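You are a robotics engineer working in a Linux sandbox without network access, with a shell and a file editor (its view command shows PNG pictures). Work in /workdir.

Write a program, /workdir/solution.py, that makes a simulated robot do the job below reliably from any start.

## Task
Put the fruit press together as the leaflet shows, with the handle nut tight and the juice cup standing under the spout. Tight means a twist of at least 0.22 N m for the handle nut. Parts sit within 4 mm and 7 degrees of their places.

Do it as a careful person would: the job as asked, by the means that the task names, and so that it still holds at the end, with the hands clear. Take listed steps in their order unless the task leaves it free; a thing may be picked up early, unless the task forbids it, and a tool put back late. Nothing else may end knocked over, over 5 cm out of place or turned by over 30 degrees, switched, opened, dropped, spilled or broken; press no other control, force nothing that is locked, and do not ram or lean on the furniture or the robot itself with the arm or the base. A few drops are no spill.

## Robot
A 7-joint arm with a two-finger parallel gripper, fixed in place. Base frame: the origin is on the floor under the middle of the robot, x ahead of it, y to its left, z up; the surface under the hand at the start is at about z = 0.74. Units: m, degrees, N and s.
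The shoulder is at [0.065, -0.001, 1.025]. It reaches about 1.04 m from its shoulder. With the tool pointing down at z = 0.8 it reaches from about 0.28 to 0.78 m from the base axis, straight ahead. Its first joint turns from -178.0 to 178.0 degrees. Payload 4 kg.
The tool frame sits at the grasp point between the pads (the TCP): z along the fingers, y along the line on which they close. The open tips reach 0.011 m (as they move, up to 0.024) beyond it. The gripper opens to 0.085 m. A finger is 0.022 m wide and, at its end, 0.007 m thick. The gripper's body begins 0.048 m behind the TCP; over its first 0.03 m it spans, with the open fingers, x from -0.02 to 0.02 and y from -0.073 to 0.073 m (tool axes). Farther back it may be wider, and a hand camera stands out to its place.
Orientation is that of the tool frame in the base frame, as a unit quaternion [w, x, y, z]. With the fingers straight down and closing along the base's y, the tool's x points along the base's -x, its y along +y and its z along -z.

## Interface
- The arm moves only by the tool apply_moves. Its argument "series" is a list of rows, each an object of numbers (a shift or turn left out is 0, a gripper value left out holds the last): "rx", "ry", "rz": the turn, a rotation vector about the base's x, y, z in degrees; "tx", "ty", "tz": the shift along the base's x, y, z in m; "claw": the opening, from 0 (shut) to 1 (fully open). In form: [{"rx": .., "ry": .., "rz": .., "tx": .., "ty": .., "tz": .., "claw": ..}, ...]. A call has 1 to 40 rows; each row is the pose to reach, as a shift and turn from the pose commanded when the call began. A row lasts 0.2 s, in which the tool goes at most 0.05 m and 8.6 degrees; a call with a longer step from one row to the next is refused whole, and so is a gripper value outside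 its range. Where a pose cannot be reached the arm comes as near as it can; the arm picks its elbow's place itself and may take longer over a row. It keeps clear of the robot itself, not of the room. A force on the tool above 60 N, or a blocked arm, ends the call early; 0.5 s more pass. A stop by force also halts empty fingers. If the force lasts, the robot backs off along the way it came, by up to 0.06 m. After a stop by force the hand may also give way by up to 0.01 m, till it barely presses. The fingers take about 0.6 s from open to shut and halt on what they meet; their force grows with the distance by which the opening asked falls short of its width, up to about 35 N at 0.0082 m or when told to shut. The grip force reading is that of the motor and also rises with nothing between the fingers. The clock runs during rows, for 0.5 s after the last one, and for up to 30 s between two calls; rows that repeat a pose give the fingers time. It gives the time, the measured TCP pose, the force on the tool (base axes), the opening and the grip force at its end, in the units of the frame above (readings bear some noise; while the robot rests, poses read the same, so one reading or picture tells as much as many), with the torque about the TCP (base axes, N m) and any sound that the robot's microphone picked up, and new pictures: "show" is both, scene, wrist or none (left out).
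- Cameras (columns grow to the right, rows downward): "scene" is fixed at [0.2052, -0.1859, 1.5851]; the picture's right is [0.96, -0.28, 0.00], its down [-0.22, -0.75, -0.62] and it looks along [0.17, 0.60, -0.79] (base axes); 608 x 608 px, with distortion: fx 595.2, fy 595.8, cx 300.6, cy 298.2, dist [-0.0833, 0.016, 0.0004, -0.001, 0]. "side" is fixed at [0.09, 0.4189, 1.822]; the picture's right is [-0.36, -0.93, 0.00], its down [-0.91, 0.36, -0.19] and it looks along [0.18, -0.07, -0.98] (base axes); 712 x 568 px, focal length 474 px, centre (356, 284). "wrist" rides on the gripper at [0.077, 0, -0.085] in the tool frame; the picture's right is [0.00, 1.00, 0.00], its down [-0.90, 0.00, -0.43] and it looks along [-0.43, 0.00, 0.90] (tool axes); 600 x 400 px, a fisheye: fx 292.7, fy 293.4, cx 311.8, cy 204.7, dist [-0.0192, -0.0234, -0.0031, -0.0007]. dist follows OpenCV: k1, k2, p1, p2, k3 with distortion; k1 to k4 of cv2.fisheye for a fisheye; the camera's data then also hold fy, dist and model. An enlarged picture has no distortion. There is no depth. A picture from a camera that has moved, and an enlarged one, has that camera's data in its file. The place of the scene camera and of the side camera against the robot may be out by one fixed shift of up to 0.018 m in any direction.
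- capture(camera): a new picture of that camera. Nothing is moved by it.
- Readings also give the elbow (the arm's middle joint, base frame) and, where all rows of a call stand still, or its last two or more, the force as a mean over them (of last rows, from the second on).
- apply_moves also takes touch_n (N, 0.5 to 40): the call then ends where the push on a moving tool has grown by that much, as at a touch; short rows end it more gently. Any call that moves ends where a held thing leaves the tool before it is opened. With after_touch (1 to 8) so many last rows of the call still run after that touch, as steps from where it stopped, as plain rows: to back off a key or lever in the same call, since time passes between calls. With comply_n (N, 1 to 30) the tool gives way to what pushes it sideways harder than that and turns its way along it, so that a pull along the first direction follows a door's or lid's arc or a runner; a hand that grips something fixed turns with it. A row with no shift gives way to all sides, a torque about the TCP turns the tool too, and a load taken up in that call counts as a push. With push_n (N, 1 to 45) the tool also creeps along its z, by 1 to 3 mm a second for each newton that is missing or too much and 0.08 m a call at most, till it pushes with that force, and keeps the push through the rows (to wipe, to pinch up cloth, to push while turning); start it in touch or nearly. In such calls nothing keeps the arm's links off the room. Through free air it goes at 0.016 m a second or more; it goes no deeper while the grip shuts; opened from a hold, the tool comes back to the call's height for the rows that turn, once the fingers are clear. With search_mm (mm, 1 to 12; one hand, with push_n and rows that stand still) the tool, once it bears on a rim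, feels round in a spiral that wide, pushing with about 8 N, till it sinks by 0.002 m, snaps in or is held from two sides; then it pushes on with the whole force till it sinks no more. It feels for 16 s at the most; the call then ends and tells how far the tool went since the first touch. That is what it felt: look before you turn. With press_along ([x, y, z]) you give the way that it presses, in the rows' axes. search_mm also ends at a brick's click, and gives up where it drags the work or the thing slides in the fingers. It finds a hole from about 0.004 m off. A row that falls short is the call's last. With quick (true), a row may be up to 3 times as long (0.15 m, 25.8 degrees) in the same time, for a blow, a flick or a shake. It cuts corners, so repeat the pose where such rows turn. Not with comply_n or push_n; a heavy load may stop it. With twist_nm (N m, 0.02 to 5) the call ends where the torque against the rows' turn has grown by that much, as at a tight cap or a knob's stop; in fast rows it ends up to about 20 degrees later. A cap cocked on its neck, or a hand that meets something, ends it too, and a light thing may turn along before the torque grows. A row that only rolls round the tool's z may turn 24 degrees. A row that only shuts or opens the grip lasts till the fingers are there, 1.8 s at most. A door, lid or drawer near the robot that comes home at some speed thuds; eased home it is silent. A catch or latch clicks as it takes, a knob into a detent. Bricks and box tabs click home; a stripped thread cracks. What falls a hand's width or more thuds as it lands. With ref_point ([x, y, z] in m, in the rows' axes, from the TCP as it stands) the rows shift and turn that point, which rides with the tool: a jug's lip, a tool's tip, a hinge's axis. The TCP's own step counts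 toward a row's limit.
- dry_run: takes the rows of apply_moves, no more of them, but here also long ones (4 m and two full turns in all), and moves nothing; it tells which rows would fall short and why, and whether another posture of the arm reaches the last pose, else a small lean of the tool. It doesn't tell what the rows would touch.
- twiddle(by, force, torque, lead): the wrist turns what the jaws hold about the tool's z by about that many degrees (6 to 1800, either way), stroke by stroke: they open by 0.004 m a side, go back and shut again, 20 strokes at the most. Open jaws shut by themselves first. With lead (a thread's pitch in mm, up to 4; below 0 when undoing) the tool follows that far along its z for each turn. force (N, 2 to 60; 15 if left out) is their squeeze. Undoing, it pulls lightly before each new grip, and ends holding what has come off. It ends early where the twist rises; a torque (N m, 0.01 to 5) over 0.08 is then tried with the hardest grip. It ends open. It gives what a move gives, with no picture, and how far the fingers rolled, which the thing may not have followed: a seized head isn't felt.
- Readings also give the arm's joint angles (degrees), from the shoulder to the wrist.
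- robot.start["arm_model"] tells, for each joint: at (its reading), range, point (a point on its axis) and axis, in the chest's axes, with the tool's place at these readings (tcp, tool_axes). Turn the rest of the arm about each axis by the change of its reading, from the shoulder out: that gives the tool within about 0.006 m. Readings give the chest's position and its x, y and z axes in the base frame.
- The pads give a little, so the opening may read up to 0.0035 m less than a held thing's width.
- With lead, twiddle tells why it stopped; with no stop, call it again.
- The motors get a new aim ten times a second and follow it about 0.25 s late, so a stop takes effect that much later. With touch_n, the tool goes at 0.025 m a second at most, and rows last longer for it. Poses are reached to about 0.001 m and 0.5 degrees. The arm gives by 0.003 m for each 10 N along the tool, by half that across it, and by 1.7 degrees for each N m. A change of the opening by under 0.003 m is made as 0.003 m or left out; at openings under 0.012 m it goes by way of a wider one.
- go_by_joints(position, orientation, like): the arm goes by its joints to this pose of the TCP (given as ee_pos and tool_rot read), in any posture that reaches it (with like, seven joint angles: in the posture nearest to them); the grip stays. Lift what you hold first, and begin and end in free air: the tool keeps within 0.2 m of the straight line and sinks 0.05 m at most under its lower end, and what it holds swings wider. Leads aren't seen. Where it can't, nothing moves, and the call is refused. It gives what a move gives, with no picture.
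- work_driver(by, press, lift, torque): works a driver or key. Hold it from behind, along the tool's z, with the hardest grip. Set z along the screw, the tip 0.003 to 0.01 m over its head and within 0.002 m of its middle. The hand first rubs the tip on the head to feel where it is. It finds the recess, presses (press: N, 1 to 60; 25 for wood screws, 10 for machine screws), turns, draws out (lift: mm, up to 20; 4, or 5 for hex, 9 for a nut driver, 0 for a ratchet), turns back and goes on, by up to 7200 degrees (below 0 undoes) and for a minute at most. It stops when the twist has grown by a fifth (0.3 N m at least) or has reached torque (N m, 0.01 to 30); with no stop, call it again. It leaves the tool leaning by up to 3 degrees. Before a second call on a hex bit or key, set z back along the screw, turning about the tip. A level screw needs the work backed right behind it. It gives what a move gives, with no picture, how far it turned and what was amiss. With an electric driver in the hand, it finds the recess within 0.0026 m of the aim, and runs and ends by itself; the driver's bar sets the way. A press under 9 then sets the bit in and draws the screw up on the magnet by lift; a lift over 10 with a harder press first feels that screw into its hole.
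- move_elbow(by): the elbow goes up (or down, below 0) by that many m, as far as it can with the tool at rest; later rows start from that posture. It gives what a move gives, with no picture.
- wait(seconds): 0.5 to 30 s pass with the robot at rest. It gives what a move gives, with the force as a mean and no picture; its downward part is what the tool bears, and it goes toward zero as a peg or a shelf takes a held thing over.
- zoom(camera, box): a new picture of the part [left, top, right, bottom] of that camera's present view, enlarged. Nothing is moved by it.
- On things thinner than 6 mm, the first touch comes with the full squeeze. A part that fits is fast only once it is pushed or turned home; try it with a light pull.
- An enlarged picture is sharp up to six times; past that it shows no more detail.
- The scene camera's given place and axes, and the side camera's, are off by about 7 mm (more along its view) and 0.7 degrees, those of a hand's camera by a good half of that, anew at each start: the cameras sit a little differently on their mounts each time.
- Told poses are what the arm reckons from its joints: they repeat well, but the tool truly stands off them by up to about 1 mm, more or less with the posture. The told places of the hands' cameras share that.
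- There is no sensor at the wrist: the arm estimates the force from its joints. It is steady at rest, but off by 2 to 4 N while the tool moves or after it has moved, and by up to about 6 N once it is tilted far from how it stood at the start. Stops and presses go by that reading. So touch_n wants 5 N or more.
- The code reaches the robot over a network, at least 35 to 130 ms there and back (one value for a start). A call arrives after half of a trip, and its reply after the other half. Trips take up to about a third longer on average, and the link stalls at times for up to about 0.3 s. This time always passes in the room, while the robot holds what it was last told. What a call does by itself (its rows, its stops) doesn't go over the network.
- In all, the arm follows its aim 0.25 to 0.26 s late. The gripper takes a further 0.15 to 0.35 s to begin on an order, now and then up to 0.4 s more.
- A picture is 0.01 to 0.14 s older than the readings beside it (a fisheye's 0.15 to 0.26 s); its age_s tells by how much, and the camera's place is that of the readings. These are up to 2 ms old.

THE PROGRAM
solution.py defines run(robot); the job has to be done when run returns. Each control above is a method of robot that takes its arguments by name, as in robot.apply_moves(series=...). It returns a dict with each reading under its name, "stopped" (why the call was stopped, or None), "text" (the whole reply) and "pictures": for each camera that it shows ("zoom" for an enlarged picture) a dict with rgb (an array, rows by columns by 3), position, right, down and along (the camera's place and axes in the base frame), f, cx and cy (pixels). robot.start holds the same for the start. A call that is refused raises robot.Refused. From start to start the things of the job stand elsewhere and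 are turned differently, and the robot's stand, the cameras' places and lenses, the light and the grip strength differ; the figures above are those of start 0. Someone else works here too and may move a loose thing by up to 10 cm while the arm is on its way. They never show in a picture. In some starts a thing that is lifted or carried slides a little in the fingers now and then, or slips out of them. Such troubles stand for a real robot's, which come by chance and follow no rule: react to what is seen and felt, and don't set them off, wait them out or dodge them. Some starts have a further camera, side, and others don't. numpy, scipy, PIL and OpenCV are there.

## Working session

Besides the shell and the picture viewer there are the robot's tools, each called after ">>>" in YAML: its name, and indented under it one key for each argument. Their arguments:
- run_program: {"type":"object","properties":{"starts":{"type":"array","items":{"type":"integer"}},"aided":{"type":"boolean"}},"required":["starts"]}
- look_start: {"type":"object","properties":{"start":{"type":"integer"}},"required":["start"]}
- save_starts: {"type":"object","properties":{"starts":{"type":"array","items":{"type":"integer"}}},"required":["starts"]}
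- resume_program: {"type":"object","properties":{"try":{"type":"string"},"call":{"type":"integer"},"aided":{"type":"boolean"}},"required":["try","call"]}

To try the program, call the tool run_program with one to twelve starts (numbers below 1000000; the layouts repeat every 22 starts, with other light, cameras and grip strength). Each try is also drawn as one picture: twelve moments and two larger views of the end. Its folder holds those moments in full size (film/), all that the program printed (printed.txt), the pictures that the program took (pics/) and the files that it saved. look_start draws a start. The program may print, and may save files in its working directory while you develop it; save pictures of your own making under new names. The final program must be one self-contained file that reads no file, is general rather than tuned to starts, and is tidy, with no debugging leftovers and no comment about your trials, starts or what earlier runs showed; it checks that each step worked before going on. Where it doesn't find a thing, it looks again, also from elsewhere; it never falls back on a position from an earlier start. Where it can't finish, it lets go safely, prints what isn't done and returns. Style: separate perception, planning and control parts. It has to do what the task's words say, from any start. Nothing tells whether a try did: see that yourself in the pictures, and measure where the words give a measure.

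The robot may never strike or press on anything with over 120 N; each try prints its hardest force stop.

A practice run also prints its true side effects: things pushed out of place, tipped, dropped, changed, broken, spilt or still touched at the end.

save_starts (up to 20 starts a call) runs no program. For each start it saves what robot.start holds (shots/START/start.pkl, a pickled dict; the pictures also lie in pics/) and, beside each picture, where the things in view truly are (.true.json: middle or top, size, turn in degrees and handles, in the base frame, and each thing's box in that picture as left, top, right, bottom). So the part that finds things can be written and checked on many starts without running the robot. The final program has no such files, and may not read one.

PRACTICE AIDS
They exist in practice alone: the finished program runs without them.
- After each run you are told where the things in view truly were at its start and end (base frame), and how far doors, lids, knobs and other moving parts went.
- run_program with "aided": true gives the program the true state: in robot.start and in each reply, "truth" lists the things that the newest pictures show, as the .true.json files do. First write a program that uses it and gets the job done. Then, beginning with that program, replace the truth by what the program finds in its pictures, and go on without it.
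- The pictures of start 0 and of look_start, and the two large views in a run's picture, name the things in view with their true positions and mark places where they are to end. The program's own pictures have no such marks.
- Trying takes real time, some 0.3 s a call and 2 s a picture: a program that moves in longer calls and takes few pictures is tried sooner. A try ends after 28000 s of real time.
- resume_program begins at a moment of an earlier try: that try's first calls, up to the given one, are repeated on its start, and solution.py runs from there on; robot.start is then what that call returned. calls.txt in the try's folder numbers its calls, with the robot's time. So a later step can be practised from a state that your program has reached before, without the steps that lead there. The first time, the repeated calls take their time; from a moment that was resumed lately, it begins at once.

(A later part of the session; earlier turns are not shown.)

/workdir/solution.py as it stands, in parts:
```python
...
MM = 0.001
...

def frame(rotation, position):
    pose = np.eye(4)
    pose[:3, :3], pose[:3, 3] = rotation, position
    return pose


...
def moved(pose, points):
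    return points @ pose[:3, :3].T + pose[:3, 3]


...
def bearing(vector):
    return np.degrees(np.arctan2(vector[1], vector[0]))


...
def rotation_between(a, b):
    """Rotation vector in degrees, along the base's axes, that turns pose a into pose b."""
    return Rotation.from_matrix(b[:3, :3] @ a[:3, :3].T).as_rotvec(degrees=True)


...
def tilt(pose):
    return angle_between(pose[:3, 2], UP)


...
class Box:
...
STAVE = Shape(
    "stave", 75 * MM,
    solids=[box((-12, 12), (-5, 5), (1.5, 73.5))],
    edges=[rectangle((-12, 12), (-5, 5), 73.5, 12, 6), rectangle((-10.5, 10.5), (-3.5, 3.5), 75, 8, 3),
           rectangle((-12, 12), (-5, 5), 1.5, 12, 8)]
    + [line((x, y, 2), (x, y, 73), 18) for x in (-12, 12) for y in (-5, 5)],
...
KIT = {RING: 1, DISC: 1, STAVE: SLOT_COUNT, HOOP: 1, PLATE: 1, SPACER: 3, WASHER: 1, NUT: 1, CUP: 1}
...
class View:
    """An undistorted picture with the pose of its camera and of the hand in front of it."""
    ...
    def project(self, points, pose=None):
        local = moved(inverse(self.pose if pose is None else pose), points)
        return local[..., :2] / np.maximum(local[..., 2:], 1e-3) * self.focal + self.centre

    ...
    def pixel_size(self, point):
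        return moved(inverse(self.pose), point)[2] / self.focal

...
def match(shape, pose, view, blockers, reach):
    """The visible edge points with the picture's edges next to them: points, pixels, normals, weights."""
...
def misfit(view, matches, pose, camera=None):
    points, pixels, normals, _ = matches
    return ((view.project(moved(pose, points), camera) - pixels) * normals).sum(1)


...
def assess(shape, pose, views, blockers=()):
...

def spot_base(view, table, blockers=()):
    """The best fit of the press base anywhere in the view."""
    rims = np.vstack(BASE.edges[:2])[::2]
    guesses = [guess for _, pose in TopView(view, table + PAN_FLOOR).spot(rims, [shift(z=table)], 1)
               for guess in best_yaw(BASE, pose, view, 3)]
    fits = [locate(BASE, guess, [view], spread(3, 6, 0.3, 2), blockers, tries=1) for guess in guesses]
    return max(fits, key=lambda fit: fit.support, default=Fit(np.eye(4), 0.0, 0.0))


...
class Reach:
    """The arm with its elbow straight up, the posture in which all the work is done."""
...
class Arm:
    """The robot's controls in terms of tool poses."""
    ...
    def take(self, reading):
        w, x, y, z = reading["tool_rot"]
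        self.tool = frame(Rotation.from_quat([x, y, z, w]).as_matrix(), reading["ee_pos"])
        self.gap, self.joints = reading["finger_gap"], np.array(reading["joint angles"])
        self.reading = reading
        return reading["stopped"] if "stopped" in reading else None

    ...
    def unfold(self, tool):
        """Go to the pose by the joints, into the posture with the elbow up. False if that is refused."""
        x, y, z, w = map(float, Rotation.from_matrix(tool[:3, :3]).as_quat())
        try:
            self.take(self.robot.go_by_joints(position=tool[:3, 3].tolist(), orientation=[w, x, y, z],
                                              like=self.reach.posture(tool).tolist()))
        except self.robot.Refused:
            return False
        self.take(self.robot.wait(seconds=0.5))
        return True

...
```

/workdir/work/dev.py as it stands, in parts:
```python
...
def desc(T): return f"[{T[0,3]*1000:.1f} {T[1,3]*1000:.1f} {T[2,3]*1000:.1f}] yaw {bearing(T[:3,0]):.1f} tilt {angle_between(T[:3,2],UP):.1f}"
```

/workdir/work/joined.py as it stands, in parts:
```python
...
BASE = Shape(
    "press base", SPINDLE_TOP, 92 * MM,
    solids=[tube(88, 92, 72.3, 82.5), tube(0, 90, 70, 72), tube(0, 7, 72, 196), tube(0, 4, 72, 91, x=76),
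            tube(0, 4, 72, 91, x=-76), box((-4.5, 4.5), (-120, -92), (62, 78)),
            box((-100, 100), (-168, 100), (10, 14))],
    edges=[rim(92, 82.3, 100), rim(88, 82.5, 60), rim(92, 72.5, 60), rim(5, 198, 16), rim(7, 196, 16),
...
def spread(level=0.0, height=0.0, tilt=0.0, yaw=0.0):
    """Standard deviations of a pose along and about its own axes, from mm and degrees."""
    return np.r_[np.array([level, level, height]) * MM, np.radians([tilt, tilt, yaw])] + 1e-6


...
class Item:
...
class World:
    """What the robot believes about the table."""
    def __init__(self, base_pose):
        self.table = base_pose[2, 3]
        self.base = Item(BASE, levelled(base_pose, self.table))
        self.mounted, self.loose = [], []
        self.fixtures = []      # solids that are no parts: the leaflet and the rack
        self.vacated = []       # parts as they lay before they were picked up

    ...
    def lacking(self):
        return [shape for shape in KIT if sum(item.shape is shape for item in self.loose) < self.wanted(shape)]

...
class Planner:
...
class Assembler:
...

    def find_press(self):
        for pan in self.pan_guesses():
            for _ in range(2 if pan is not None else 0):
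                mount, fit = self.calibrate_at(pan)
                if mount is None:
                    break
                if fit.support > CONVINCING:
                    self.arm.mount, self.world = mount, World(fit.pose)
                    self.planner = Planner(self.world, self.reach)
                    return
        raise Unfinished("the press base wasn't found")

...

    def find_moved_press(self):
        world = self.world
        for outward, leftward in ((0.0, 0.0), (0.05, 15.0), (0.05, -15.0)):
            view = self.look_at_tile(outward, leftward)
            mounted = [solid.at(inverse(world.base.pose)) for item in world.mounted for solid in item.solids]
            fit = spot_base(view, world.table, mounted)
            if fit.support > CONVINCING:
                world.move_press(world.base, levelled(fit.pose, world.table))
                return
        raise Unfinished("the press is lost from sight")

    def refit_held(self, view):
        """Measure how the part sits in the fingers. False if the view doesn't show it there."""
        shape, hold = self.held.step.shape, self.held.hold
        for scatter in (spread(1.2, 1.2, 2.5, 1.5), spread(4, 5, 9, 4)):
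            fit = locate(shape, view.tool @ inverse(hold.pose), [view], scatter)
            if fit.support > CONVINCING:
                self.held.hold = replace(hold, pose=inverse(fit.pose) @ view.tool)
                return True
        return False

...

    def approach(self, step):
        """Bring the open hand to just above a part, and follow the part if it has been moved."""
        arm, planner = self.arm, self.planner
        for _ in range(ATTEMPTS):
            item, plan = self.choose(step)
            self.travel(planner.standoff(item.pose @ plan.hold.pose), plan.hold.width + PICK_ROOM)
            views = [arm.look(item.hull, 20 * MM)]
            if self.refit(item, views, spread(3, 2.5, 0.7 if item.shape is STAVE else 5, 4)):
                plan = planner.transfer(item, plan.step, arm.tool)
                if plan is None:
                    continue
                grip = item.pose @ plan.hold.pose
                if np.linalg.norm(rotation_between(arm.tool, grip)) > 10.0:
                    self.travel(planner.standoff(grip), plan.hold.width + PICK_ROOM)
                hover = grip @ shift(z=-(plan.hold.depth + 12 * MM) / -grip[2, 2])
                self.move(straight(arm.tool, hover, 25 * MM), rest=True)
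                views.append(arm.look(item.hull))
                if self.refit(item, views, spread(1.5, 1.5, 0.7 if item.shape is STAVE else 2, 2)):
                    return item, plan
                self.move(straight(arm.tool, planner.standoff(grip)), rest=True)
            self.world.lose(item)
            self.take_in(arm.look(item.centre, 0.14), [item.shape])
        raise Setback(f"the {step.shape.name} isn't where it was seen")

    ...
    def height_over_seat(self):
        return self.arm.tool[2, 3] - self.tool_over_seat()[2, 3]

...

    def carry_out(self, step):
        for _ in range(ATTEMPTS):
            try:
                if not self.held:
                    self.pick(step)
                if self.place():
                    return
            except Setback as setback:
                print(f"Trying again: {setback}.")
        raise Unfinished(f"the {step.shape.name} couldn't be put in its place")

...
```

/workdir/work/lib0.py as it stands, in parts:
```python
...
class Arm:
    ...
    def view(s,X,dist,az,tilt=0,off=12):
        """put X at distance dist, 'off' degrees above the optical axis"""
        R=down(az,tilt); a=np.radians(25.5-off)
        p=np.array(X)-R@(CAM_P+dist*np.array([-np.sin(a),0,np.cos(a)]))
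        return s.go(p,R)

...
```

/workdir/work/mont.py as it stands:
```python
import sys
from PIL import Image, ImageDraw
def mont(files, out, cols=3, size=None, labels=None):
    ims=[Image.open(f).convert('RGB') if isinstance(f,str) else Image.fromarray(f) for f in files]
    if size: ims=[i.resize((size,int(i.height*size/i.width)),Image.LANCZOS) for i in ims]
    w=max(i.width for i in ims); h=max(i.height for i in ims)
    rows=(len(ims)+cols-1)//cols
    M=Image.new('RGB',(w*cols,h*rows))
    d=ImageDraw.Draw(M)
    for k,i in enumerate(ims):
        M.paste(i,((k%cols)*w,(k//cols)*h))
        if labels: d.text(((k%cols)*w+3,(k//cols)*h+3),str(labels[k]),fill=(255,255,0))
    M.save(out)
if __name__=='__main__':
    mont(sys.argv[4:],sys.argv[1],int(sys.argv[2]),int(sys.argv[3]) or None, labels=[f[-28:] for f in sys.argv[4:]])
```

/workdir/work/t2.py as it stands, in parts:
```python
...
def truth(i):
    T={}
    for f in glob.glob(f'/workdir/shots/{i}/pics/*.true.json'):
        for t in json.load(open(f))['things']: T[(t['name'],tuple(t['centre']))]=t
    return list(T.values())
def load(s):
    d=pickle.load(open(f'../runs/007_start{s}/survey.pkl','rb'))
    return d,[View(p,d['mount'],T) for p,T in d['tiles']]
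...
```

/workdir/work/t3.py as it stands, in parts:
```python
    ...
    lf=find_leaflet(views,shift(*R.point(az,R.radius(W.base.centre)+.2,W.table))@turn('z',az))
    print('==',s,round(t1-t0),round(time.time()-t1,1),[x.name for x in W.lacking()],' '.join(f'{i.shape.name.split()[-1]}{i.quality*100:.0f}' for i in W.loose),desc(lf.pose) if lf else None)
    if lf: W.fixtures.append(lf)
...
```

```bash
cd /workdir/work; python3 - <<'E'
from t2 import *
for s in (0,14):
    _,items,lf,base=pickle.load(open(f'w{s}.pkl','rb')); TR=[np.array(t['centre']) for t in truth(s) if t['name']=='stave']
    print([ (round(min(np.linalg.norm(Item(STAVE,p).centre-t) for t in TR)*1000),round(bearing(p[:3,0]))) for n,p in items if n=='stave'])
E
cat > /workdir/src/z_debug.py <<'E'


# ---------------- development only ----------------
import pickle as _pickle, os as _os, sys as _sys, traceback as _tb
RESUME = None
_log = open('log.txt', 'w') if __name__ != 'S' else None
_state = dict(a=None, n=0, views={})
def _p(*a):
    A = _state['a']; t = A.arm.reading['time_s'] if A else 0
    print(f"[{t:.0f}|c{_state.get('calls',0)}]", *a, file=_log, flush=True)
def _d(T): return f"[{T[0,3]*1000:.1f} {T[1,3]*1000:.1f} {T[2,3]*1000:.1f}] y{bearing(T[:3,0]):.1f} t{tilt(T):.1f}"
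def _draw(view, shape, pose, blockers, label):
    rec = _state['views'].get(id(view))
    if rec is None or rec[0] is not view:
        _state['n'] += 1
        im = (np.clip(cv2.cvtColor(view.lab, cv2.COLOR_Lab2BGR), 0, 1) * 255).astype('u1')
        rec = (view, im, f"v{_state['n']:03d}", []); _state['views'] = {id(view): rec}
    im = rec[1]
    m = match(shape, pose, view, blockers, 2.0); r = misfit(view, m, pose)
    allowed = max(1.0, 0.3 * MM / view.pixel_size(moved(pose, shape.pivot)))
    for u, w, e in zip(view.project(moved(pose, m[0])), m[3], r):
        cv2.circle(im, (int(u[0] * 8), int(u[1] * 8)), 11, (0, 255, 255) if w > .4 and abs(e) < allowed else (255, 0, 255), -1, cv2.LINE_AA, 3)
    rec[3].append(label); cv2.putText(im, label, (5, 20 * len(rec[3])), 0, .6, (255, 255, 255), 2)
    _os.makedirs('fits', exist_ok=True); cv2.imwrite(f'fits/{rec[2]}.jpg', im)
    return rec[2]
_locate = locate
def locate(shape, guess, views, scatter, blockers=(), tries=3):
    fit = _locate(shape, guess, views, scatter, blockers, tries)
    who = _sys._getframe(1).f_code.co_name
    if who not in ('detect', '<listcomp>', 'spot_base'):
        last = assess(shape, fit.pose, views[-1:], blockers)
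        name = _draw(views[-1], shape, fit.pose, blockers, f"{who} {shape.name} {last.support:.2f}")
        d = (moved(fit.pose, shape.pivot) - moved(guess, shape.pivot)) * 1000; r = rotation_between(guess, fit.pose)
        if who == 'refit_held': d = views[-1].tool[:3, :3].T @ d; r = views[-1].tool[:3, :3].T @ r
        _p(f"  {name} {who} {shape.name.split()[-1]} {_d(fit.pose)} s{fit.support:.2f}/{last.support:.2f} n{last.seen:.0f} d{np.round(d,1).tolist()} r{np.round(r,1).tolist()}")
        _os.makedirs('cases', exist_ok=True)
        _pickle.dump(dict(shape=shape.name, guess=guess, scatter=scatter, fit=fit.pose, views=[(getattr(v,'pic',None), v.mount, v.tool, v.gap) for v in views],
                          blockers=[(type(b).__name__, {k:v for k,v in b.__dict__.items() if k!='corners'}) for b in blockers]), open(f'cases/{name}_{who}_{shape.name.split()[-1]}.pkl', 'wb'))
    return fit
_vinit = View.__init__
def _vi(self, picture, *a, **k):
    _vinit(self, picture, *a, **k); self.pic = {k: v for k, v in picture.items() if k != 'rgb'}; self.pic['jpg'] = cv2.imencode('.jpg', np.asarray(picture['rgb']), [1, 93])[1]
View.__init__ = _vi
class _Robot:
    def __init__(self, robot): self._r = robot
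    def __getattr__(self, name):
        f = getattr(self._r, name)
        if name in ('start', 'Refused'): return f
        def call(**kw):
            r = f(**kw); _state['calls'] = _state.get('calls', 0) + 1
            if r.get('stopped') or 'out of reach' in r['text'] or 'sound' in r['text'] or 'heard' in r['text'] or name in ('twiddle', 'go_by_joints'):
                extra = [l for l in r['text'].split('\n') if not l.startswith(('time_s', 'ee_pos', 'tool_rot', 'elbow', 'joints allow', 'chest'))]
                _p('  !', name, {k: v for k, v in kw.items() if k not in ('series', 'position', 'orientation', 'like')}, ' | '.join(extra)[:420])
            return r
        return call
def _wrap(name, before=None, after=None):
    f = getattr(Assembler, name)
    def g(self, *a, **k):
        if before: before(self, *a, **k)
        try: r = f(self, *a, **k)
        except (Setback, Unfinished) as e:
            if not getattr(e, 'told', 0): e.told = 1; _p('  X', name, e)
            raise
        if after: after(self, r, *a, **k)
        return r
    setattr(Assembler, name, g)
def _plan(p): return f"L{p.hold.lean} k{p.hold.kind} d{p.drop*1000:.0f} c{p.cost:.1f}{'' if p.step.anchor else ' PARK'}"
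def _save(self, step):
    k = len(self.world.mounted); _p(f"STEP {k} {step.shape.name}")
    W = self.world; it = lambda L: [(i.shape.name, i.pose, i.quality) for i in L]
    _pickle.dump(dict(call=_state.get('calls', 0), mount=self.arm.mount, seat=self.arm.seat, lens=self.arm.lens, reach=self.reach.__dict__, table=W.table, base=W.base.pose, mounted=it(W.mounted), loose=it(W.loose), vacated=it(W.vacated),
                      fixtures=[(b.pose, b.half) for b in W.fixtures], area=self.planner.area), open(f'state{k}.pkl', 'wb'))
_wrap('carry_out', before=_save)
_wrap('find_press', after=lambda s, r: _p('mount', np.round(s.arm.mount[:3, 3] * 1000, 1), 'base', _d(s.world.base.pose)))
_wrap('survey', after=lambda s, r: _p('survey', ' '.join(f'{i.shape.name.split()[-1]}{i.quality*100:.0f}' for i in s.world.loose), 'lacking', [x.name for x in s.world.lacking()], len(s.world.fixtures)))
_wrap('approach', after=lambda s, r, step: _p('  plan', _plan(r[1]), 'q', s.arm.joints.round().astype(int).tolist()))
_wrap('pick', after=lambda s, r, step: _p(f"  gripped gap {s.arm.gap*1000:.1f} force {s.arm.reading['gripper_force']} F{s.arm.reading['contact_force']}"))
_wrap('lower', before=lambda s: _p('  place', _plan(s.held), 'q', s.arm.joints.round().astype(int).tolist()), after=lambda s, r: _p(f"  lowered {r} h {s.height_over_seat()*1000:.1f} F{s.arm.reading['contact_force']}"))
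for _n in ('place', 'line_up', 'search', 'find_moved_press', 'move'): _wrap(_n, before=(lambda s, *a, _n=_n, **k: _p('  >', _n)) if _n in ('search', 'find_moved_press') else None)
_init = Assembler.__init__
def _ai(self, robot):
    if RESUME:
        S = _pickle.load(open(RESUME, 'rb')); names = {k.name: k for k in KIT}
        self.arm = Arm.__new__(Arm); A = self.arm; A.robot = robot; A.reach = Reach.__new__(Reach); A.reach.__dict__.update(S['reach'])
        A.take(robot.wait(seconds=0.5)); A.lens, A.seat, A.mount = S['lens'], S['seat'], S['mount']; self.reach = A.reach; self.held = None
        W = self.world = World(S['base']); W.table = S['table']
        for key in ('mounted', 'loose', 'vacated'): setattr(W, key, [Item(names[n], p, q) for n, p, q in S[key]])
        W.fixtures = [Box(*b) for b in S['fixtures']]; self.planner = Planner(W, self.reach); self.planner.area = S['area']
        self.find_press = self.survey = lambda: None
        _state['calls'] = S['call'] + 1
    else: _init(self, robot)
    _state['a'] = self
Assembler.__init__ = _ai
_steps = leaflet_steps
def leaflet_steps():
    A = _state['a']; return _steps()[len(A.world.mounted) if RESUME else 0:]
_run = run
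def run(robot):
    try: _run(_Robot(robot))
    except Exception: _p(_tb.format_exc()); raise
    _p('END', len(_state['a'].world.mounted))
E
cat > /workdir/build.sh <<'E'
#!/bin/bash
# build.sh [final | resume-state-file]
cd /workdir
if [ "$1" = final ]; then cat src/[a-y]_*.py > solution.py
else cat src/[a-z]_*.py > solution.py
  [ -n "$1" ] && sed -i "s#^RESUME = None#RESUME = '$1'#" solution.py
fi
python3 -m py_compile solution.py && wc -l solution.py
E
chmod +x /workdir/build.sh; /workdir/build.sh
```

```text
[(3, 134), (1, 135), (2, 133), (2, 134), (2, 135), (1, 133), (6, 133), (2, 134), (905, 130), (5, 135)]
[(5, 135), (2, 134), (2, 135), (1, 138), (2, 136), (3, 134), (2, 134), (2, 134), (1, 134)]
1745 solution.py
```

>>> run_program:
  starts: [3]

```text
start 3: the program ran to its end; ended at 307 s after 137 calls; force stops 0; side effects: none; picture: runs/008_start3/film.png
truly, at the start (base frame, m): press base middle [0.41, 0.474, 0.839], turned -45.0 degrees; socket ring middle [0.192, 0.811, 0.756], turned 107.0 degrees; top hoop middle [0.062, 0.686, 0.756], turned 126.0 degrees; stave middle [0.435, 0.251, 0.785], turned -45.0 degrees; stave middle [0.474, 0.212, 0.785], turned -45.0 degrees; stave middle [0.513, 0.173, 0.785], turned -45.0 degrees; stave middle [0.552, 0.134, 0.785], turned -45.0 degrees; stave middle [0.59, 0.095, 0.785], turned -45.0 degrees; stave middle [0.481, 0.297, 0.785], turned -45.0 degrees; stave middle [0.52, 0.258, 0.785], turned -45.0 degrees; stave middle [0.559, 0.219, 0.785], turned -45.0 degrees; stave middle [0.598, 0.18, 0.785], turned -45.0 degrees; stave middle [0.636, 0.141, 0.785], turned -45.0 degrees; drain disc middle [0.13, 0.512, 0.76], turned 123.0 degrees; pressing plate middle [0.219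, 0.59, 0.762], turned -87.0 degrees; spacer block middle [0.547, 0.391, 0.756], turned -32.0 degrees
truly, at the end (base frame, m): press base middle [0.41, 0.474, 0.839], turned -45.0 degrees; socket ring middle [0.434, 0.497, 0.82], turned 135.0 degrees; top hoop middle [0.062, 0.686, 0.756], turned 126.0 degrees; stave middle [0.435, 0.251, 0.785], turned -45.0 degrees; stave middle [0.474, 0.212, 0.785], turned -45.0 degrees; stave middle [0.513, 0.173, 0.785], turned -45.0 degrees; stave middle [0.552, 0.134, 0.785], turned -45.0 degrees; stave middle [0.59, 0.095, 0.785], turned -45.0 degrees; stave middle [0.382, 0.458, 0.84], turned 27.0 degrees; stave middle [0.52, 0.258, 0.785], turned -45.0 degrees; stave middle [0.559, 0.219, 0.785], turned -45.0 degrees; stave middle [0.598, 0.18, 0.785], turned -45.0 degrees; stave middle [0.636, 0.141, 0.785], turned -45.0 degrees; drain disc middle [0.434, 0.497, 0.824], turned 48.0 degrees; pressing plate middle [0.219, 0.59, 0.762], turned -87.0 degrees; spacer block middle [0.547, 0.391, 0.756], turned -32.0 degrees
The stave was held up 3 mm above its seat.
The stave was held up 3 mm above its seat.
The stave was held up 3 mm above its seat.
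Trying again: the stave doesn't go in.
The stave was held up 3 mm above its seat.
The stave was held up 3 mm above its seat.
The stave was held up 3 mm above its seat.
Trying again: the stave doesn't go in.
Trying again: it isn't clear how the stave sits in the hand.
Trying again: it isn't clear how the stave sits in the hand.
Trying again: it isn't clear how the stave sits in the hand.
Trying again: it isn't clear how the stave sits in the hand.
Not finished: the stave couldn't be put in its place.
```

```bash
cd /workdir/runs; cat $(ls -d * | tail -1)/log.txt | cut -c1-330 | head -70
```

```text
[0|c2]   ! go_by_joints {} contact_force: [2.2, 2.1, -0.9] | moment: [-0.2, 0.21, 0.05] | finger_gap: 0.0853 | gripper_force: 0.2 | joint angles: [51.8, 8.7, -4.6, 103.3, 1.2, 40.1, -0.9]
[28|c10] mount [1.9 4.2 3.5] base [433.6 495.7 740.7] y-44.9 t0.0
[83|c24] survey plate92 disc91 ring90 stave89 hoop86 stave84 washer83 stave81 block81 cup81 block80 stave80 stave79 block77 stave77 stave76 stave76 stave76 nut71 stave67 lacking [] 11
[83|c24] STEP 0 socket ring
[91|c26]   v001 refit ring [192.1 808.8 749.5] y107.2 t0.4 s0.83/0.83 n383 d[0.0, 0.2, 1.1] r[-0.1, -0.1, -0.0]
[95|c28]   v002 refit ring [192.0 809.0 749.4] y107.2 t0.3 s0.69/0.58 n309 d[-0.1, 0.2, -0.1] r[-0.2, -0.2, 0.0]
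[95|c28]   plan L27 k(27, 2, -52.9, 300) d0 c2.0 q [88, 63, 10, 53, 11, 43, -45]
[100|c30]   gripped gap 19.5 force 31.0 F[0.4, 2.4, 0.7]
[107|c33]   v003 refit_held ring [408.7 406.0 960.6] y130.3 t0.2 s0.88/0.88 n269 d[3.8, 0.1, 2.1] r[-2.2, 0.1, 4.0]
[107|c33]   v003 refit_press base [433.1 496.3 740.5] y-45.0 t0.0 s0.70/0.70 n267 d[-0.5, 0.6, -0.2] r[-0.0, 0.0, -0.0]
[111|c35]   v004 refit_held ring [433.4 496.7 843.0] y134.9 t0.1 s0.76/0.76 n270 d[-0.0, 0.2, -0.1] r[0.0, 0.0, 0.1]
[111|c35]   v004 refit_press base [433.5 496.1 740.6] y-45.1 t0.1 s0.69/0.86 n121 d[0.5, 0.0, -0.2] r[-0.1, 0.0, -0.1]
[111|c35]   place L27 k(27, 2, -52.9, 300) d0 c0.5 q [28, 43, -21, 87, -5, 30, 42]
[117|c37]   lowered True h 0.3 F[0.5, 1.4, 1.9]
[123|c41]   v005 confirm ring [433.9 495.5 812.6] y134.8 t0.3 s0.85/0.85 n341 d[0.3, -0.7, 0.0] r[-0.2, -0.1, -0.1]
[123|c41] STEP 1 drain disc
[129|c43]   v006 refit disc [128.6 511.3 744.3] y0.0 t0.4 s0.81/0.81 n160 d[-1.1, 1.1, -0.5] r[-0.2, 0.1, 0.0]
[134|c45]   v007 refit disc [129.5 510.9 746.9] y-0.0 t0.8 s0.68/0.78 n140 d[0.8, -0.4, 2.5] r[0.5, -0.6, -0.0]
[134|c45]   plan L27 k(27, 11, 0.0, 0.0) d0 c1.5 q [47, 42, -31, 114, -6, 11, 58]
[139|c47]   gripped gap 27.9 force 31.3 F[0.4, -1.1, 0.0]
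[146|c50]   v008 refit_held disc [364.9 428.0 961.2] y-75.2 t0.1 s0.81/0.81 n124 d[1.0, 0.0, -1.1] r[0.3, -0.0, 0.2]
[146|c50]   v008 refit_press base [433.8 495.8 740.6] y-44.9 t0.2 s0.86/0.86 n214 d[0.2, -0.1, -0.1] r[-0.1, -0.0, 0.2]
[149|c52]   v009 refit_held disc [433.1 495.9 947.3] y-74.7 t0.3 s0.91/0.91 n123 d[0.1, 0.1, -0.2] r[-0.2, -0.0, -0.1]
[149|c52]   v009 refit_press base [433.7 495.5 740.7] y-44.9 t0.2 s0.64/0.89 n140 d[-0.0, -0.1, -0.1] r[-0.2, 0.0, 0.0]
[149|c52]   place L27 k(27, 11, 0.0, 0.0) d0 c1.5 q [55, 28, 0, 88, 7, 38, -14]
[158|c54]   lowered True h -0.2 F[-0.2, 1.8, 3.7]
[164|c58]   v010 confirm disc [434.0 495.7 809.1] y-74.9 t0.7 s0.88/0.88 n127 d[0.1, -0.0, -3.5] r[0.4, -0.7, 0.0]
[164|c58] STEP 2 stave
[169|c60]   v011 refit stave [479.7 295.1 751.4] y134.6 t0.4 s0.88/0.88 n136 d[0.5, 0.7, 3.8] r[-0.3, -0.1, -1.0]
[172|c62]   v012 refit stave [479.5 295.2 752.6] y134.8 t0.5 s0.82/0.73 n76 d[-0.1, 0.5, 1.2] r[-0.5, 0.1, 0.2]
[172|c62]   plan L27 k(27, 54, 0.0, 180) d0 c1.5 q [72, 43, 32, 91, 7, 53, -97]
[177|c64]   gripped gap 9.9 force 31.5 F[-2.2, 0.9, 0.9]
[185|c67]   v013 refit_held stave [329.3 463.7 954.9] y-134.9 t0.2 s0.79/0.79 n60 d[-1.0, 0.1, 2.6] r[0.4, 0.0, -0.1]
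[185|c67]   v013 refit_press ring [434.4 495.4 812.9] y134.8 t0.0 s0.87/0.87 n340 d[0.7, -0.1, 0.2] r[-0.0, -0.0, -0.3]
[189|c69]   v014 refit_held stave [397.8 532.0 838.6] y-134.8 t0.2 s0.86/0.86 n60 d[0.0, 0.0, -0.0] r[0.0, 0.1, -0.1]
[189|c69]   v014 refit_press ring [434.6 495.5 812.9] y134.8 t0.1 s0.72/0.63 n180 d[0.2, 0.2, 0.2] r[-0.1, -0.0, 0.0]
[189|c69]   place L27 k(27, 54, 0.0, 180) d0 c0.1 q [66, 33, 8, 92, 6, 29, -20]
[191|c71]   ! apply_moves {'touch_n': 8.0} contact_force: [0.1, 2.0, 1.2] | moment: [-0.32, 0.01, -0.04] | finger_gap: 0.0099 | gripper_force: 31.0 | joint angles: [67.2, 35.1, 8.8, 92.9, 6.1, 26.9, -21.3] | stopped in row 15: the force on the tool changed by as much as was asked; the commanded pose now lies on the row's line, a
[194|c71]   lowered False h 3.4 F[0.1, 2.0, 1.2]
[199|c74]   v015 refit_held stave [327.5 464.9 957.4] y-135.2 t0.3 s0.75/0.75 n60 d[-0.0, -0.0, 0.1] r[0.0, -0.1, 0.0]
[199|c74]   v015 refit_press ring [434.1 495.0 813.0] y135.2 t0.0 s0.87/0.87 n349 d[-0.5, -0.5, 0.3] r[-0.0, -0.0, 0.3]
[203|c76]   v016 refit_held stave [397.7 532.5 838.6] y-134.7 t0.3 s0.88/0.88 n60 d[0.1, 0.0, -0.1] r[-0.0, -0.0, 0.1]
[203|c76]   v016 refit_press ring [434.1 495.0 813.2] y135.2 t0.0 s0.84/0.83 n177 d[0.0, 0.1, 0.4] r[-0.0, -0.0, 0.0]
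[203|c76]   place L27 k(27, 54, 0.0, 180) d0 c0.1 q [65, 33, 7, 92, 7, 29, -21]
[204|c78]   ! apply_moves {'touch_n': 8.0} contact_force: [-0.8, 2.1, 0.4] | moment: [-0.29, -0.05, -0.03] | finger_gap: 0.0099 | gripper_force: 30.9 | joint angles: [66.2, 34.7, 7.5, 93.9, 7.3, 25.4, -22.1] | stopped in row 14: the force on the tool changed by as much as was asked; the commanded pose now lies on the row's line,
[208|c78]   lowered False h 3.2 F[-0.8, 2.1, 0.4]
[213|c81]   v017 refit_held stave [328.7 464.9 958.2] y-134.9 t0.2 s0.76/0.76 n59 d[-0.0, 0.0, 0.1] r[-0.1, -0.0, -0.1]
[213|c81]   v017 refit_press ring [434.1 494.8 813.2] y135.2 t0.0 s0.87/0.87 n350 d[-0.1, -0.1, 0.5] r[-0.0, -0.0, 0.0]
[217|c83]   v018 refit_held stave [397.3 531.1 838.6] y-134.6 t0.3 s0.84/0.84 n59 d[0.1, 0.0, -0.1] r[-0.0, 0.0, -0.0]
[217|c83]   v018 refit_press ring [434.0 494.8 813.3] y135.2 t0.1 s0.84/0.82 n182 d[-0.1, 0.1, 0.6] r[-0.0, 0.0, 0.0]
[217|c83]   place L27 k(27, 54, 0.0, 180) d0 c0.1 q [64, 33, 5, 92, 8, 29, -22]
[218|c85]   ! apply_moves {'touch_n': 8.0} contact_force: [0.5, 2.0, 1.5] | moment: [-0.41, 0.2, 0.06] | finger_gap: 0.0099 | gripper_force: 30.8 | joint angles: [65.8, 34.8, 6.7, 93.5, 8.8, 26.1, -23.4] | stopped in row 15: the force on the tool changed by as much as was asked; the commanded pose now lies on the row's line, as 
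[222|c85]   lowered False h 3.1 F[0.5, 2.0, 1.5]
[222|c85]   X place the stave doesn't go in
[227|c88]   v019 refit_held stave [327.7 462.9 957.7] y-134.9 t0.3 s0.77/0.77 n62 d[-0.1, 0.0, 0.2] r[0.3, 0.1, 0.1]
[227|c88]   v019 refit_press ring [433.9 494.5 813.1] y135.1 t0.0 s0.88/0.88 n347 d[-0.0, -0.3, 0.4] r[-0.0, -0.0, -0.1]
[231|c90]   v020 refit_held stave [396.8 531.9 838.8] y-134.4 t0.4 s0.86/0.86 n62 d[0.1, 0.0, -0.1] r[-0.0, 0.0, -0.0]
[231|c90]   v020 refit_press ring [433.9 494.7 813.0] y135.2 t0.0 s0.77/0.70 n176 d[0.0, 0.3, 0.2] r[-0.0, -0.0, 0.1]
[231|c90]   place L27 k(27, 54, 0.0, 180) d0 c0.1 q [64, 33, 4, 92, 9, 29, -22]
[232|c92]   ! apply_moves {'touch_n': 8.0} contact_force: [0.1, 1.7, -0.4] | moment: [-0.16, -0.12, -0.11] | finger_gap: 0.0099 | gripper_force: 30.5 | joint angles: [64.6, 34.9, 5.2, 93.2, 9.6, 26.5, -23.8] | stopped in row 15: the force on the tool changed by as much as was asked; the commanded pose now lies on the row's line,
[236|c92]   lowered False h 3.3 F[0.1, 1.7, -0.4]
[241|c95]   v021 refit_held stave [328.4 464.5 957.5] y-134.9 t0.9 s0.78/0.78 n61 d[-0.1, -0.0, 0.1] r[-0.1, 0.7, -0.1]
[241|c95]   v021 refit_press ring [433.7 494.8 813.5] y135.1 t0.0 s0.87/0.87 n348 d[-0.3, 0.1, 0.7] r[-0.0, -0.0, -0.1]
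[245|c97]   v022 refit_held stave [397.0 531.8 838.4] y-134.9 t0.2 s0.87/0.87 n61 d[0.2, 0.0, -0.2] r[-0.0, 0.0, 0.1]
[245|c97]   v022 refit_press ring [433.7 494.9 813.2] y135.2 t0.0 s0.83/0.83 n177 d[0.0, 0.2, 0.5] r[-0.0, -0.0, 0.0]
[245|c97]   place L27 k(27, 54, 0.0, 180) d0 c0.1 q [64, 33, 3, 91, 10, 31, -24]
[250|c99]   lowered False h 3.3 F[-0.6, 1.0, 6.5]
[255|c102]   v023 refit_held stave [330.6 466.3 957.6] y-134.9 t0.8 s0.77/0.77 n60 d[-0.2, -0.0, 0.2] r[-0.1, 0.8, 0.0]
[255|c102]   v023 refit_press ring [433.5 494.9 812.9] y135.1 t0.0 s0.88/0.88 n350 d[-0.2, 0.0, 0.1] r[-0.0, 0.0, -0.1]
[259|c104]   v024 refit_held stave [396.9 531.4 838.7] y-134.5 t0.2 s0.86/0.86 n60 d[0.1, 0.0, -0.1] r[0.0, 0.0, -0.1]
```

```bash
cd /workdir/runs/008_start3; tail -n +71 log.txt | cut -c1-200 | tail -n 22 | head -14; cd fits; python3 ../../../work/mont.py ../../../work/m.png 4 450 v002.jpg v003.jpg v004.jpg v009.jpg v011.jpg v012.jpg v013.jpg v014.jpg v026.jpg v027.jpg v028.jpg v029.jpg
```

```text
[294|c124]   v030 refit_held stave [349.3 463.3 956.6] y-135.7 t6.2 s0.30/0.30 n133 d[-0.5, 0.5, 0.9] r[-2.4, -5.7, -0.2]
[294|c124]   v030 refit_held stave [348.9 464.8 950.8] y-142.6 t5.0 s0.43/0.43 n133 d[-3.3, 3.6, 5.8] r[-2.5, -4.9, 7.6]
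[294|c125]   v031 refit_held stave [346.2 472.5 955.1] y-135.4 t4.5 s0.34/0.34 n133 d[-0.4, -0.9, 2.3] r[2.9, -2.9, 2.2]
[294|c125]   v031 refit_held stave [350.6 461.2 950.4] y-139.1 t5.7 s0.41/0.41 n133 d[-3.7, 5.3, 6.1] r[-2.2, -5.6, 3.7]
[294|c125]   X line_up it isn't clear how the stave sits in the hand
[298|c128]   v032 refit_held stave [346.7 468.2 956.3] y-139.6 t4.6 s0.28/0.28 n133 d[-0.5, 1.6, 0.7] r[-0.2, -4.2, 5.0]
[298|c128]   v032 refit_held stave [351.3 458.2 958.8] y-139.3 t9.5 s0.38/0.38 n90 d[2.4, 4.7, 0.3] r[-5.1, -8.8, 1.8]
[298|c129]   v033 refit_held stave [346.0 472.2 955.0] y-133.6 t4.2 s0.34/0.34 n115 d[-0.1, -0.7, 2.2] r[3.4, -3.0, 0.0]
[298|c129]   v033 refit_held stave [355.4 461.4 961.6] y-136.2 t6.6 s0.39/0.39 n115 d[4.5, 4.6, -2.7] r[-4.0, -5.3, -0.9]
[298|c129]   X line_up it isn't clear how the stave sits in the hand
[302|c132]   v034 refit_held stave [350.7 460.2 957.0] y-137.2 t8.0 s0.33/0.33 n119 d[0.6, 0.2, 0.6] r[-5.2, -6.1, -0.2]
[302|c132]   v034 refit_held stave [352.7 458.4 962.7] y-136.7 t9.2 s0.36/0.36 n90 d[5.5, 4.5, -3.1] r[-3.9, -8.2, -0.1]
[302|c133]   v035 refit_held stave [345.9 472.3 955.0] y-135.2 t4.5 s0.31/0.31 n133 d[0.5, -1.2, 2.3] r[3.0, -2.6, 2.0]
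[302|c133]   v035 refit_held stave [353.4 460.6 961.2] y-139.3 t7.5 s0.41/0.41 n110 d[4.7, 3.5, -2.1] r[-5.1, -6.3, 2.2]
```

View /workdir/work/m.png

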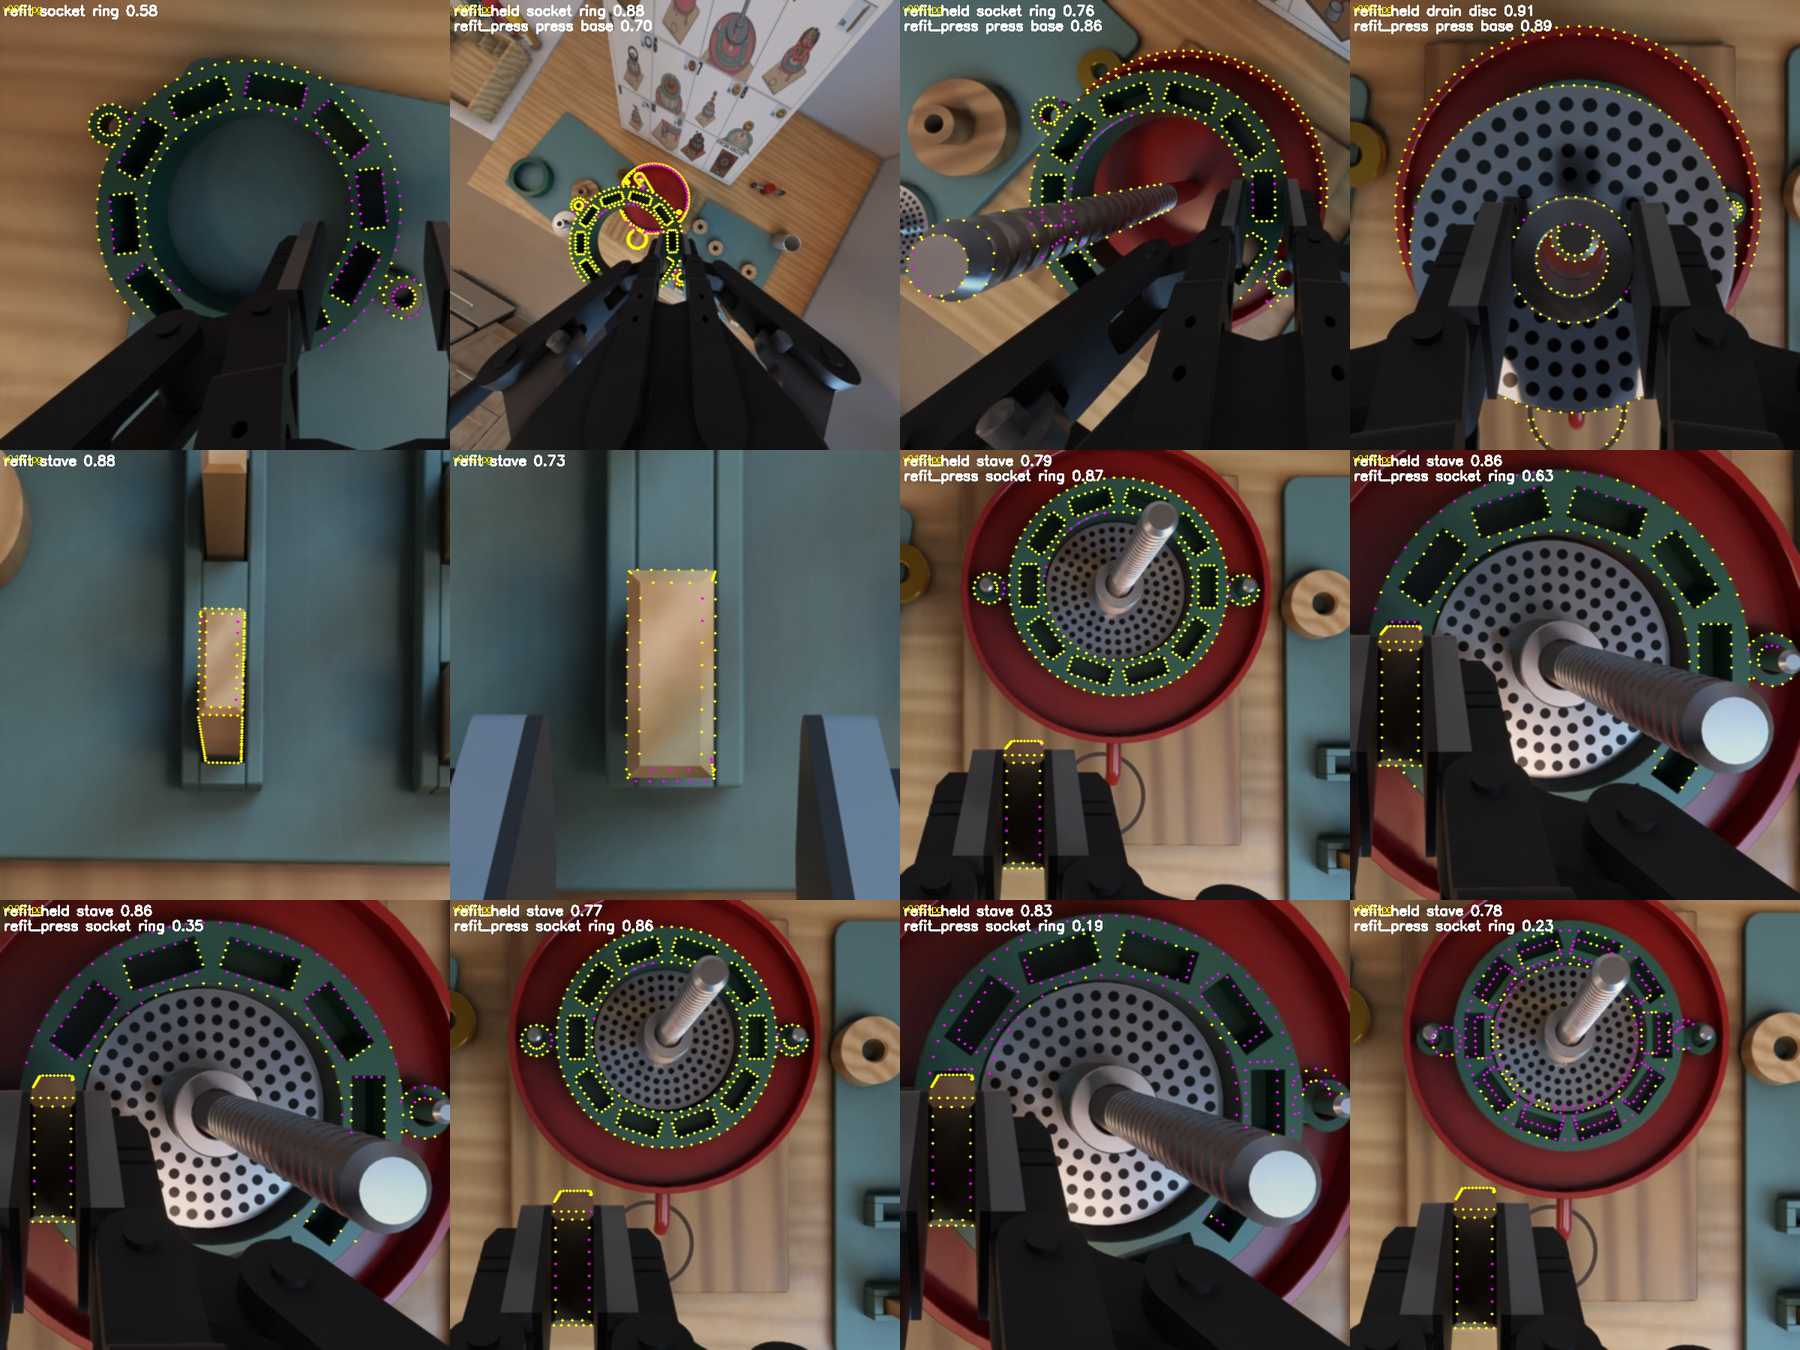

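```bash
cd /workdir/runs/008_start3; grep -E "v02[4-9]|>" log.txt | cut -c1-170; python3 - <<'E'
import json
for t in json.load(open('/workdir/shots/3/pics/000_scene.true.json'))['things']:
    if t['name']!='stave' or t['centre'][0]==.435: print(t['name'],t['size'],t['foot_top_z'])
E
cd ../../work; cat > case.py <<'E'
from dev import *
SH={k.name:k for k in list(KIT)+[BASE]}
def case(f):
    c=pickle.load(open(f,'rb')); V=[]
    for pic,mount,tool,gap in c['views']:
        V.append(View(dict(pic,rgb=cv2.imdecode(pic['jpg'],1)),mount,tool,gap))
    B=[(Box if n=='Box' else Tube)(**d) for n,d in c['blockers']]
    return SH[c['shape']],c,V,B
E
python3 - <<'E'
from case import *
for n in (14,16,18,20,22,24,26,28):
    sh,c,V,B=case(f'../runs/008_start3/cases/v0{n}_refit_press_ring.pkl')
    out=[]
    for v in V:
        f=locate(sh,c['guess'],[v],spread(2,2,.5,1),B); out.append(f'{desc(f.pose)} {f.support:.2f}')
    print(n,*out,V[1].tool[:3,3])
E
```

```text
[259|c104]   v024 refit_held stave [396.9 531.4 838.7] y-134.5 t0.2 s0.86/0.86 n60 d[0.1, 0.0, -0.1] r[0.0, 0.0, -0.1]
[259|c104]   v024 refit_press ring [433.5 495.0 813.1] y135.1 t0.1 s0.84/0.82 n182 d[0.0, 0.1, 0.4] r[-0.1, -0.0, -0.0]
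[269|c109]   v025 refit_held stave [330.4 467.5 958.3] y-135.0 t0.4 s0.75/0.75 n60 d[-0.1, -0.0, 0.1] r[-0.1, 0.0, 0.0]
[269|c109]   v025 refit_press ring [433.3 494.9 813.2] y135.1 t0.0 s0.89/0.89 n351 d[-0.2, -0.0, 0.5] r[-0.0, -0.0, 0.0]
[273|c111]   v026 refit_held stave [397.8 531.9 838.1] y-134.6 t0.4 s0.86/0.86 n60 d[0.1, 0.0, -0.1] r[0.0, -0.0, 0.0]
[273|c111]   v026 refit_press ring [433.4 495.0 813.8] y135.2 t0.1 s0.62/0.35 n175 d[-0.0, 0.2, 1.1] r[-0.0, -0.1, 0.1]
[278|c114]   v027 refit_held stave [331.3 466.3 958.1] y-135.1 t0.4 s0.77/0.77 n60 d[-0.1, -0.0, 0.1] r[-0.0, 0.0, 0.0]
[278|c114]   v027 refit_press ring [432.8 494.5 815.5] y135.1 t0.1 s0.86/0.86 n349 d[-0.5, -0.3, 2.8] r[-0.1, -0.0, -0.0]
[282|c116]   v028 refit_held stave [397.9 530.6 840.9] y-135.1 t0.1 s0.83/0.83 n60 d[0.1, 0.0, -0.1] r[0.0, 0.0, 0.0]
[282|c116]   v028 refit_press ring [435.5 496.2 813.7] y136.4 t0.0 s0.23/0.19 n185 d[2.6, 1.8, 1.3] r[0.0, -0.0, 1.1]
[287|c119]   v029 refit_held stave [336.5 467.2 957.6] y-135.0 t0.2 s0.78/0.78 n60 d[-0.0, -0.0, 0.1] r[-0.0, -0.0, 0.0]
[287|c119]   v029 refit_press ring [433.3 495.4 813.0] y136.7 t0.1 s0.23/0.23 n332 d[0.2, 1.0, 0.9] r[0.0, -0.0, 1.2]
[287|c119]   > find_moved_press
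press base [0.2, 0.268, 0.198] [0.74, 0.938]
socket ring [0.17, 0.131, 0.016] [0.748, 0.764]
top hoop [0.126, 0.126, 0.017] [0.748, 0.765]
stave [0.024, 0.01, 0.075] [0.748, 0.823]
drain disc [0.084, 0.084, 0.024] [0.748, 0.772]
pressing plate [0.089, 0.089, 0.028] [0.748, 0.776]
spacer block [0.047, 0.047, 0.016] [0.748, 0.764]
14 [434.4 495.3 812.9] yaw 134.8 tilt 0.2 0.83 [434.6 495.8 813.5] yaw 134.8 tilt 0.2 0.85 [0.3933 0.5275 0.9223]
16 [434.1 494.9 813.1] yaw 135.2 tilt 0.2 0.84 [434.1 495.1 813.5] yaw 135.2 tilt 0.2 0.85 [0.3932 0.5278 0.9223]
18 [434.0 494.8 813.3] yaw 135.2 tilt 0.2 0.83 [433.8 494.9 813.5] yaw 135.2 tilt 0.2 0.85 [0.3928 0.5264 0.9223]
20 [433.8 494.5 813.2] yaw 135.1 tilt 0.2 0.85 [433.7 495.0 813.6] yaw 135.1 tilt 0.2 0.85 [0.3924 0.5271 0.9226]
22 [433.6 494.8 813.6] yaw 135.1 tilt 0.2 0.84 [433.6 495.0 813.5] yaw 135.1 tilt 0.3 0.86 [0.3923 0.5276 0.9221]
24 [433.5 494.9 812.9] yaw 135.1 tilt 0.2 0.86 [433.5 495.1 813.5] yaw 135.1 tilt 0.2 0.86 [0.3925 0.5275 0.9226]
26 [433.0 494.8 814.6] yaw 135.1 tilt 0.3 0.87 [433.5 495.4 814.6] yaw 135.1 tilt 0.2 0.84 [0.3932 0.5277 0.922 ]
28 [429.2 493.6 829.6] yaw 135.0 tilt 1.3 0.71 [432.3 497.8 824.0] yaw 135.1 tilt 0.9 0.75 [0.3936 0.5267 0.9248]
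```

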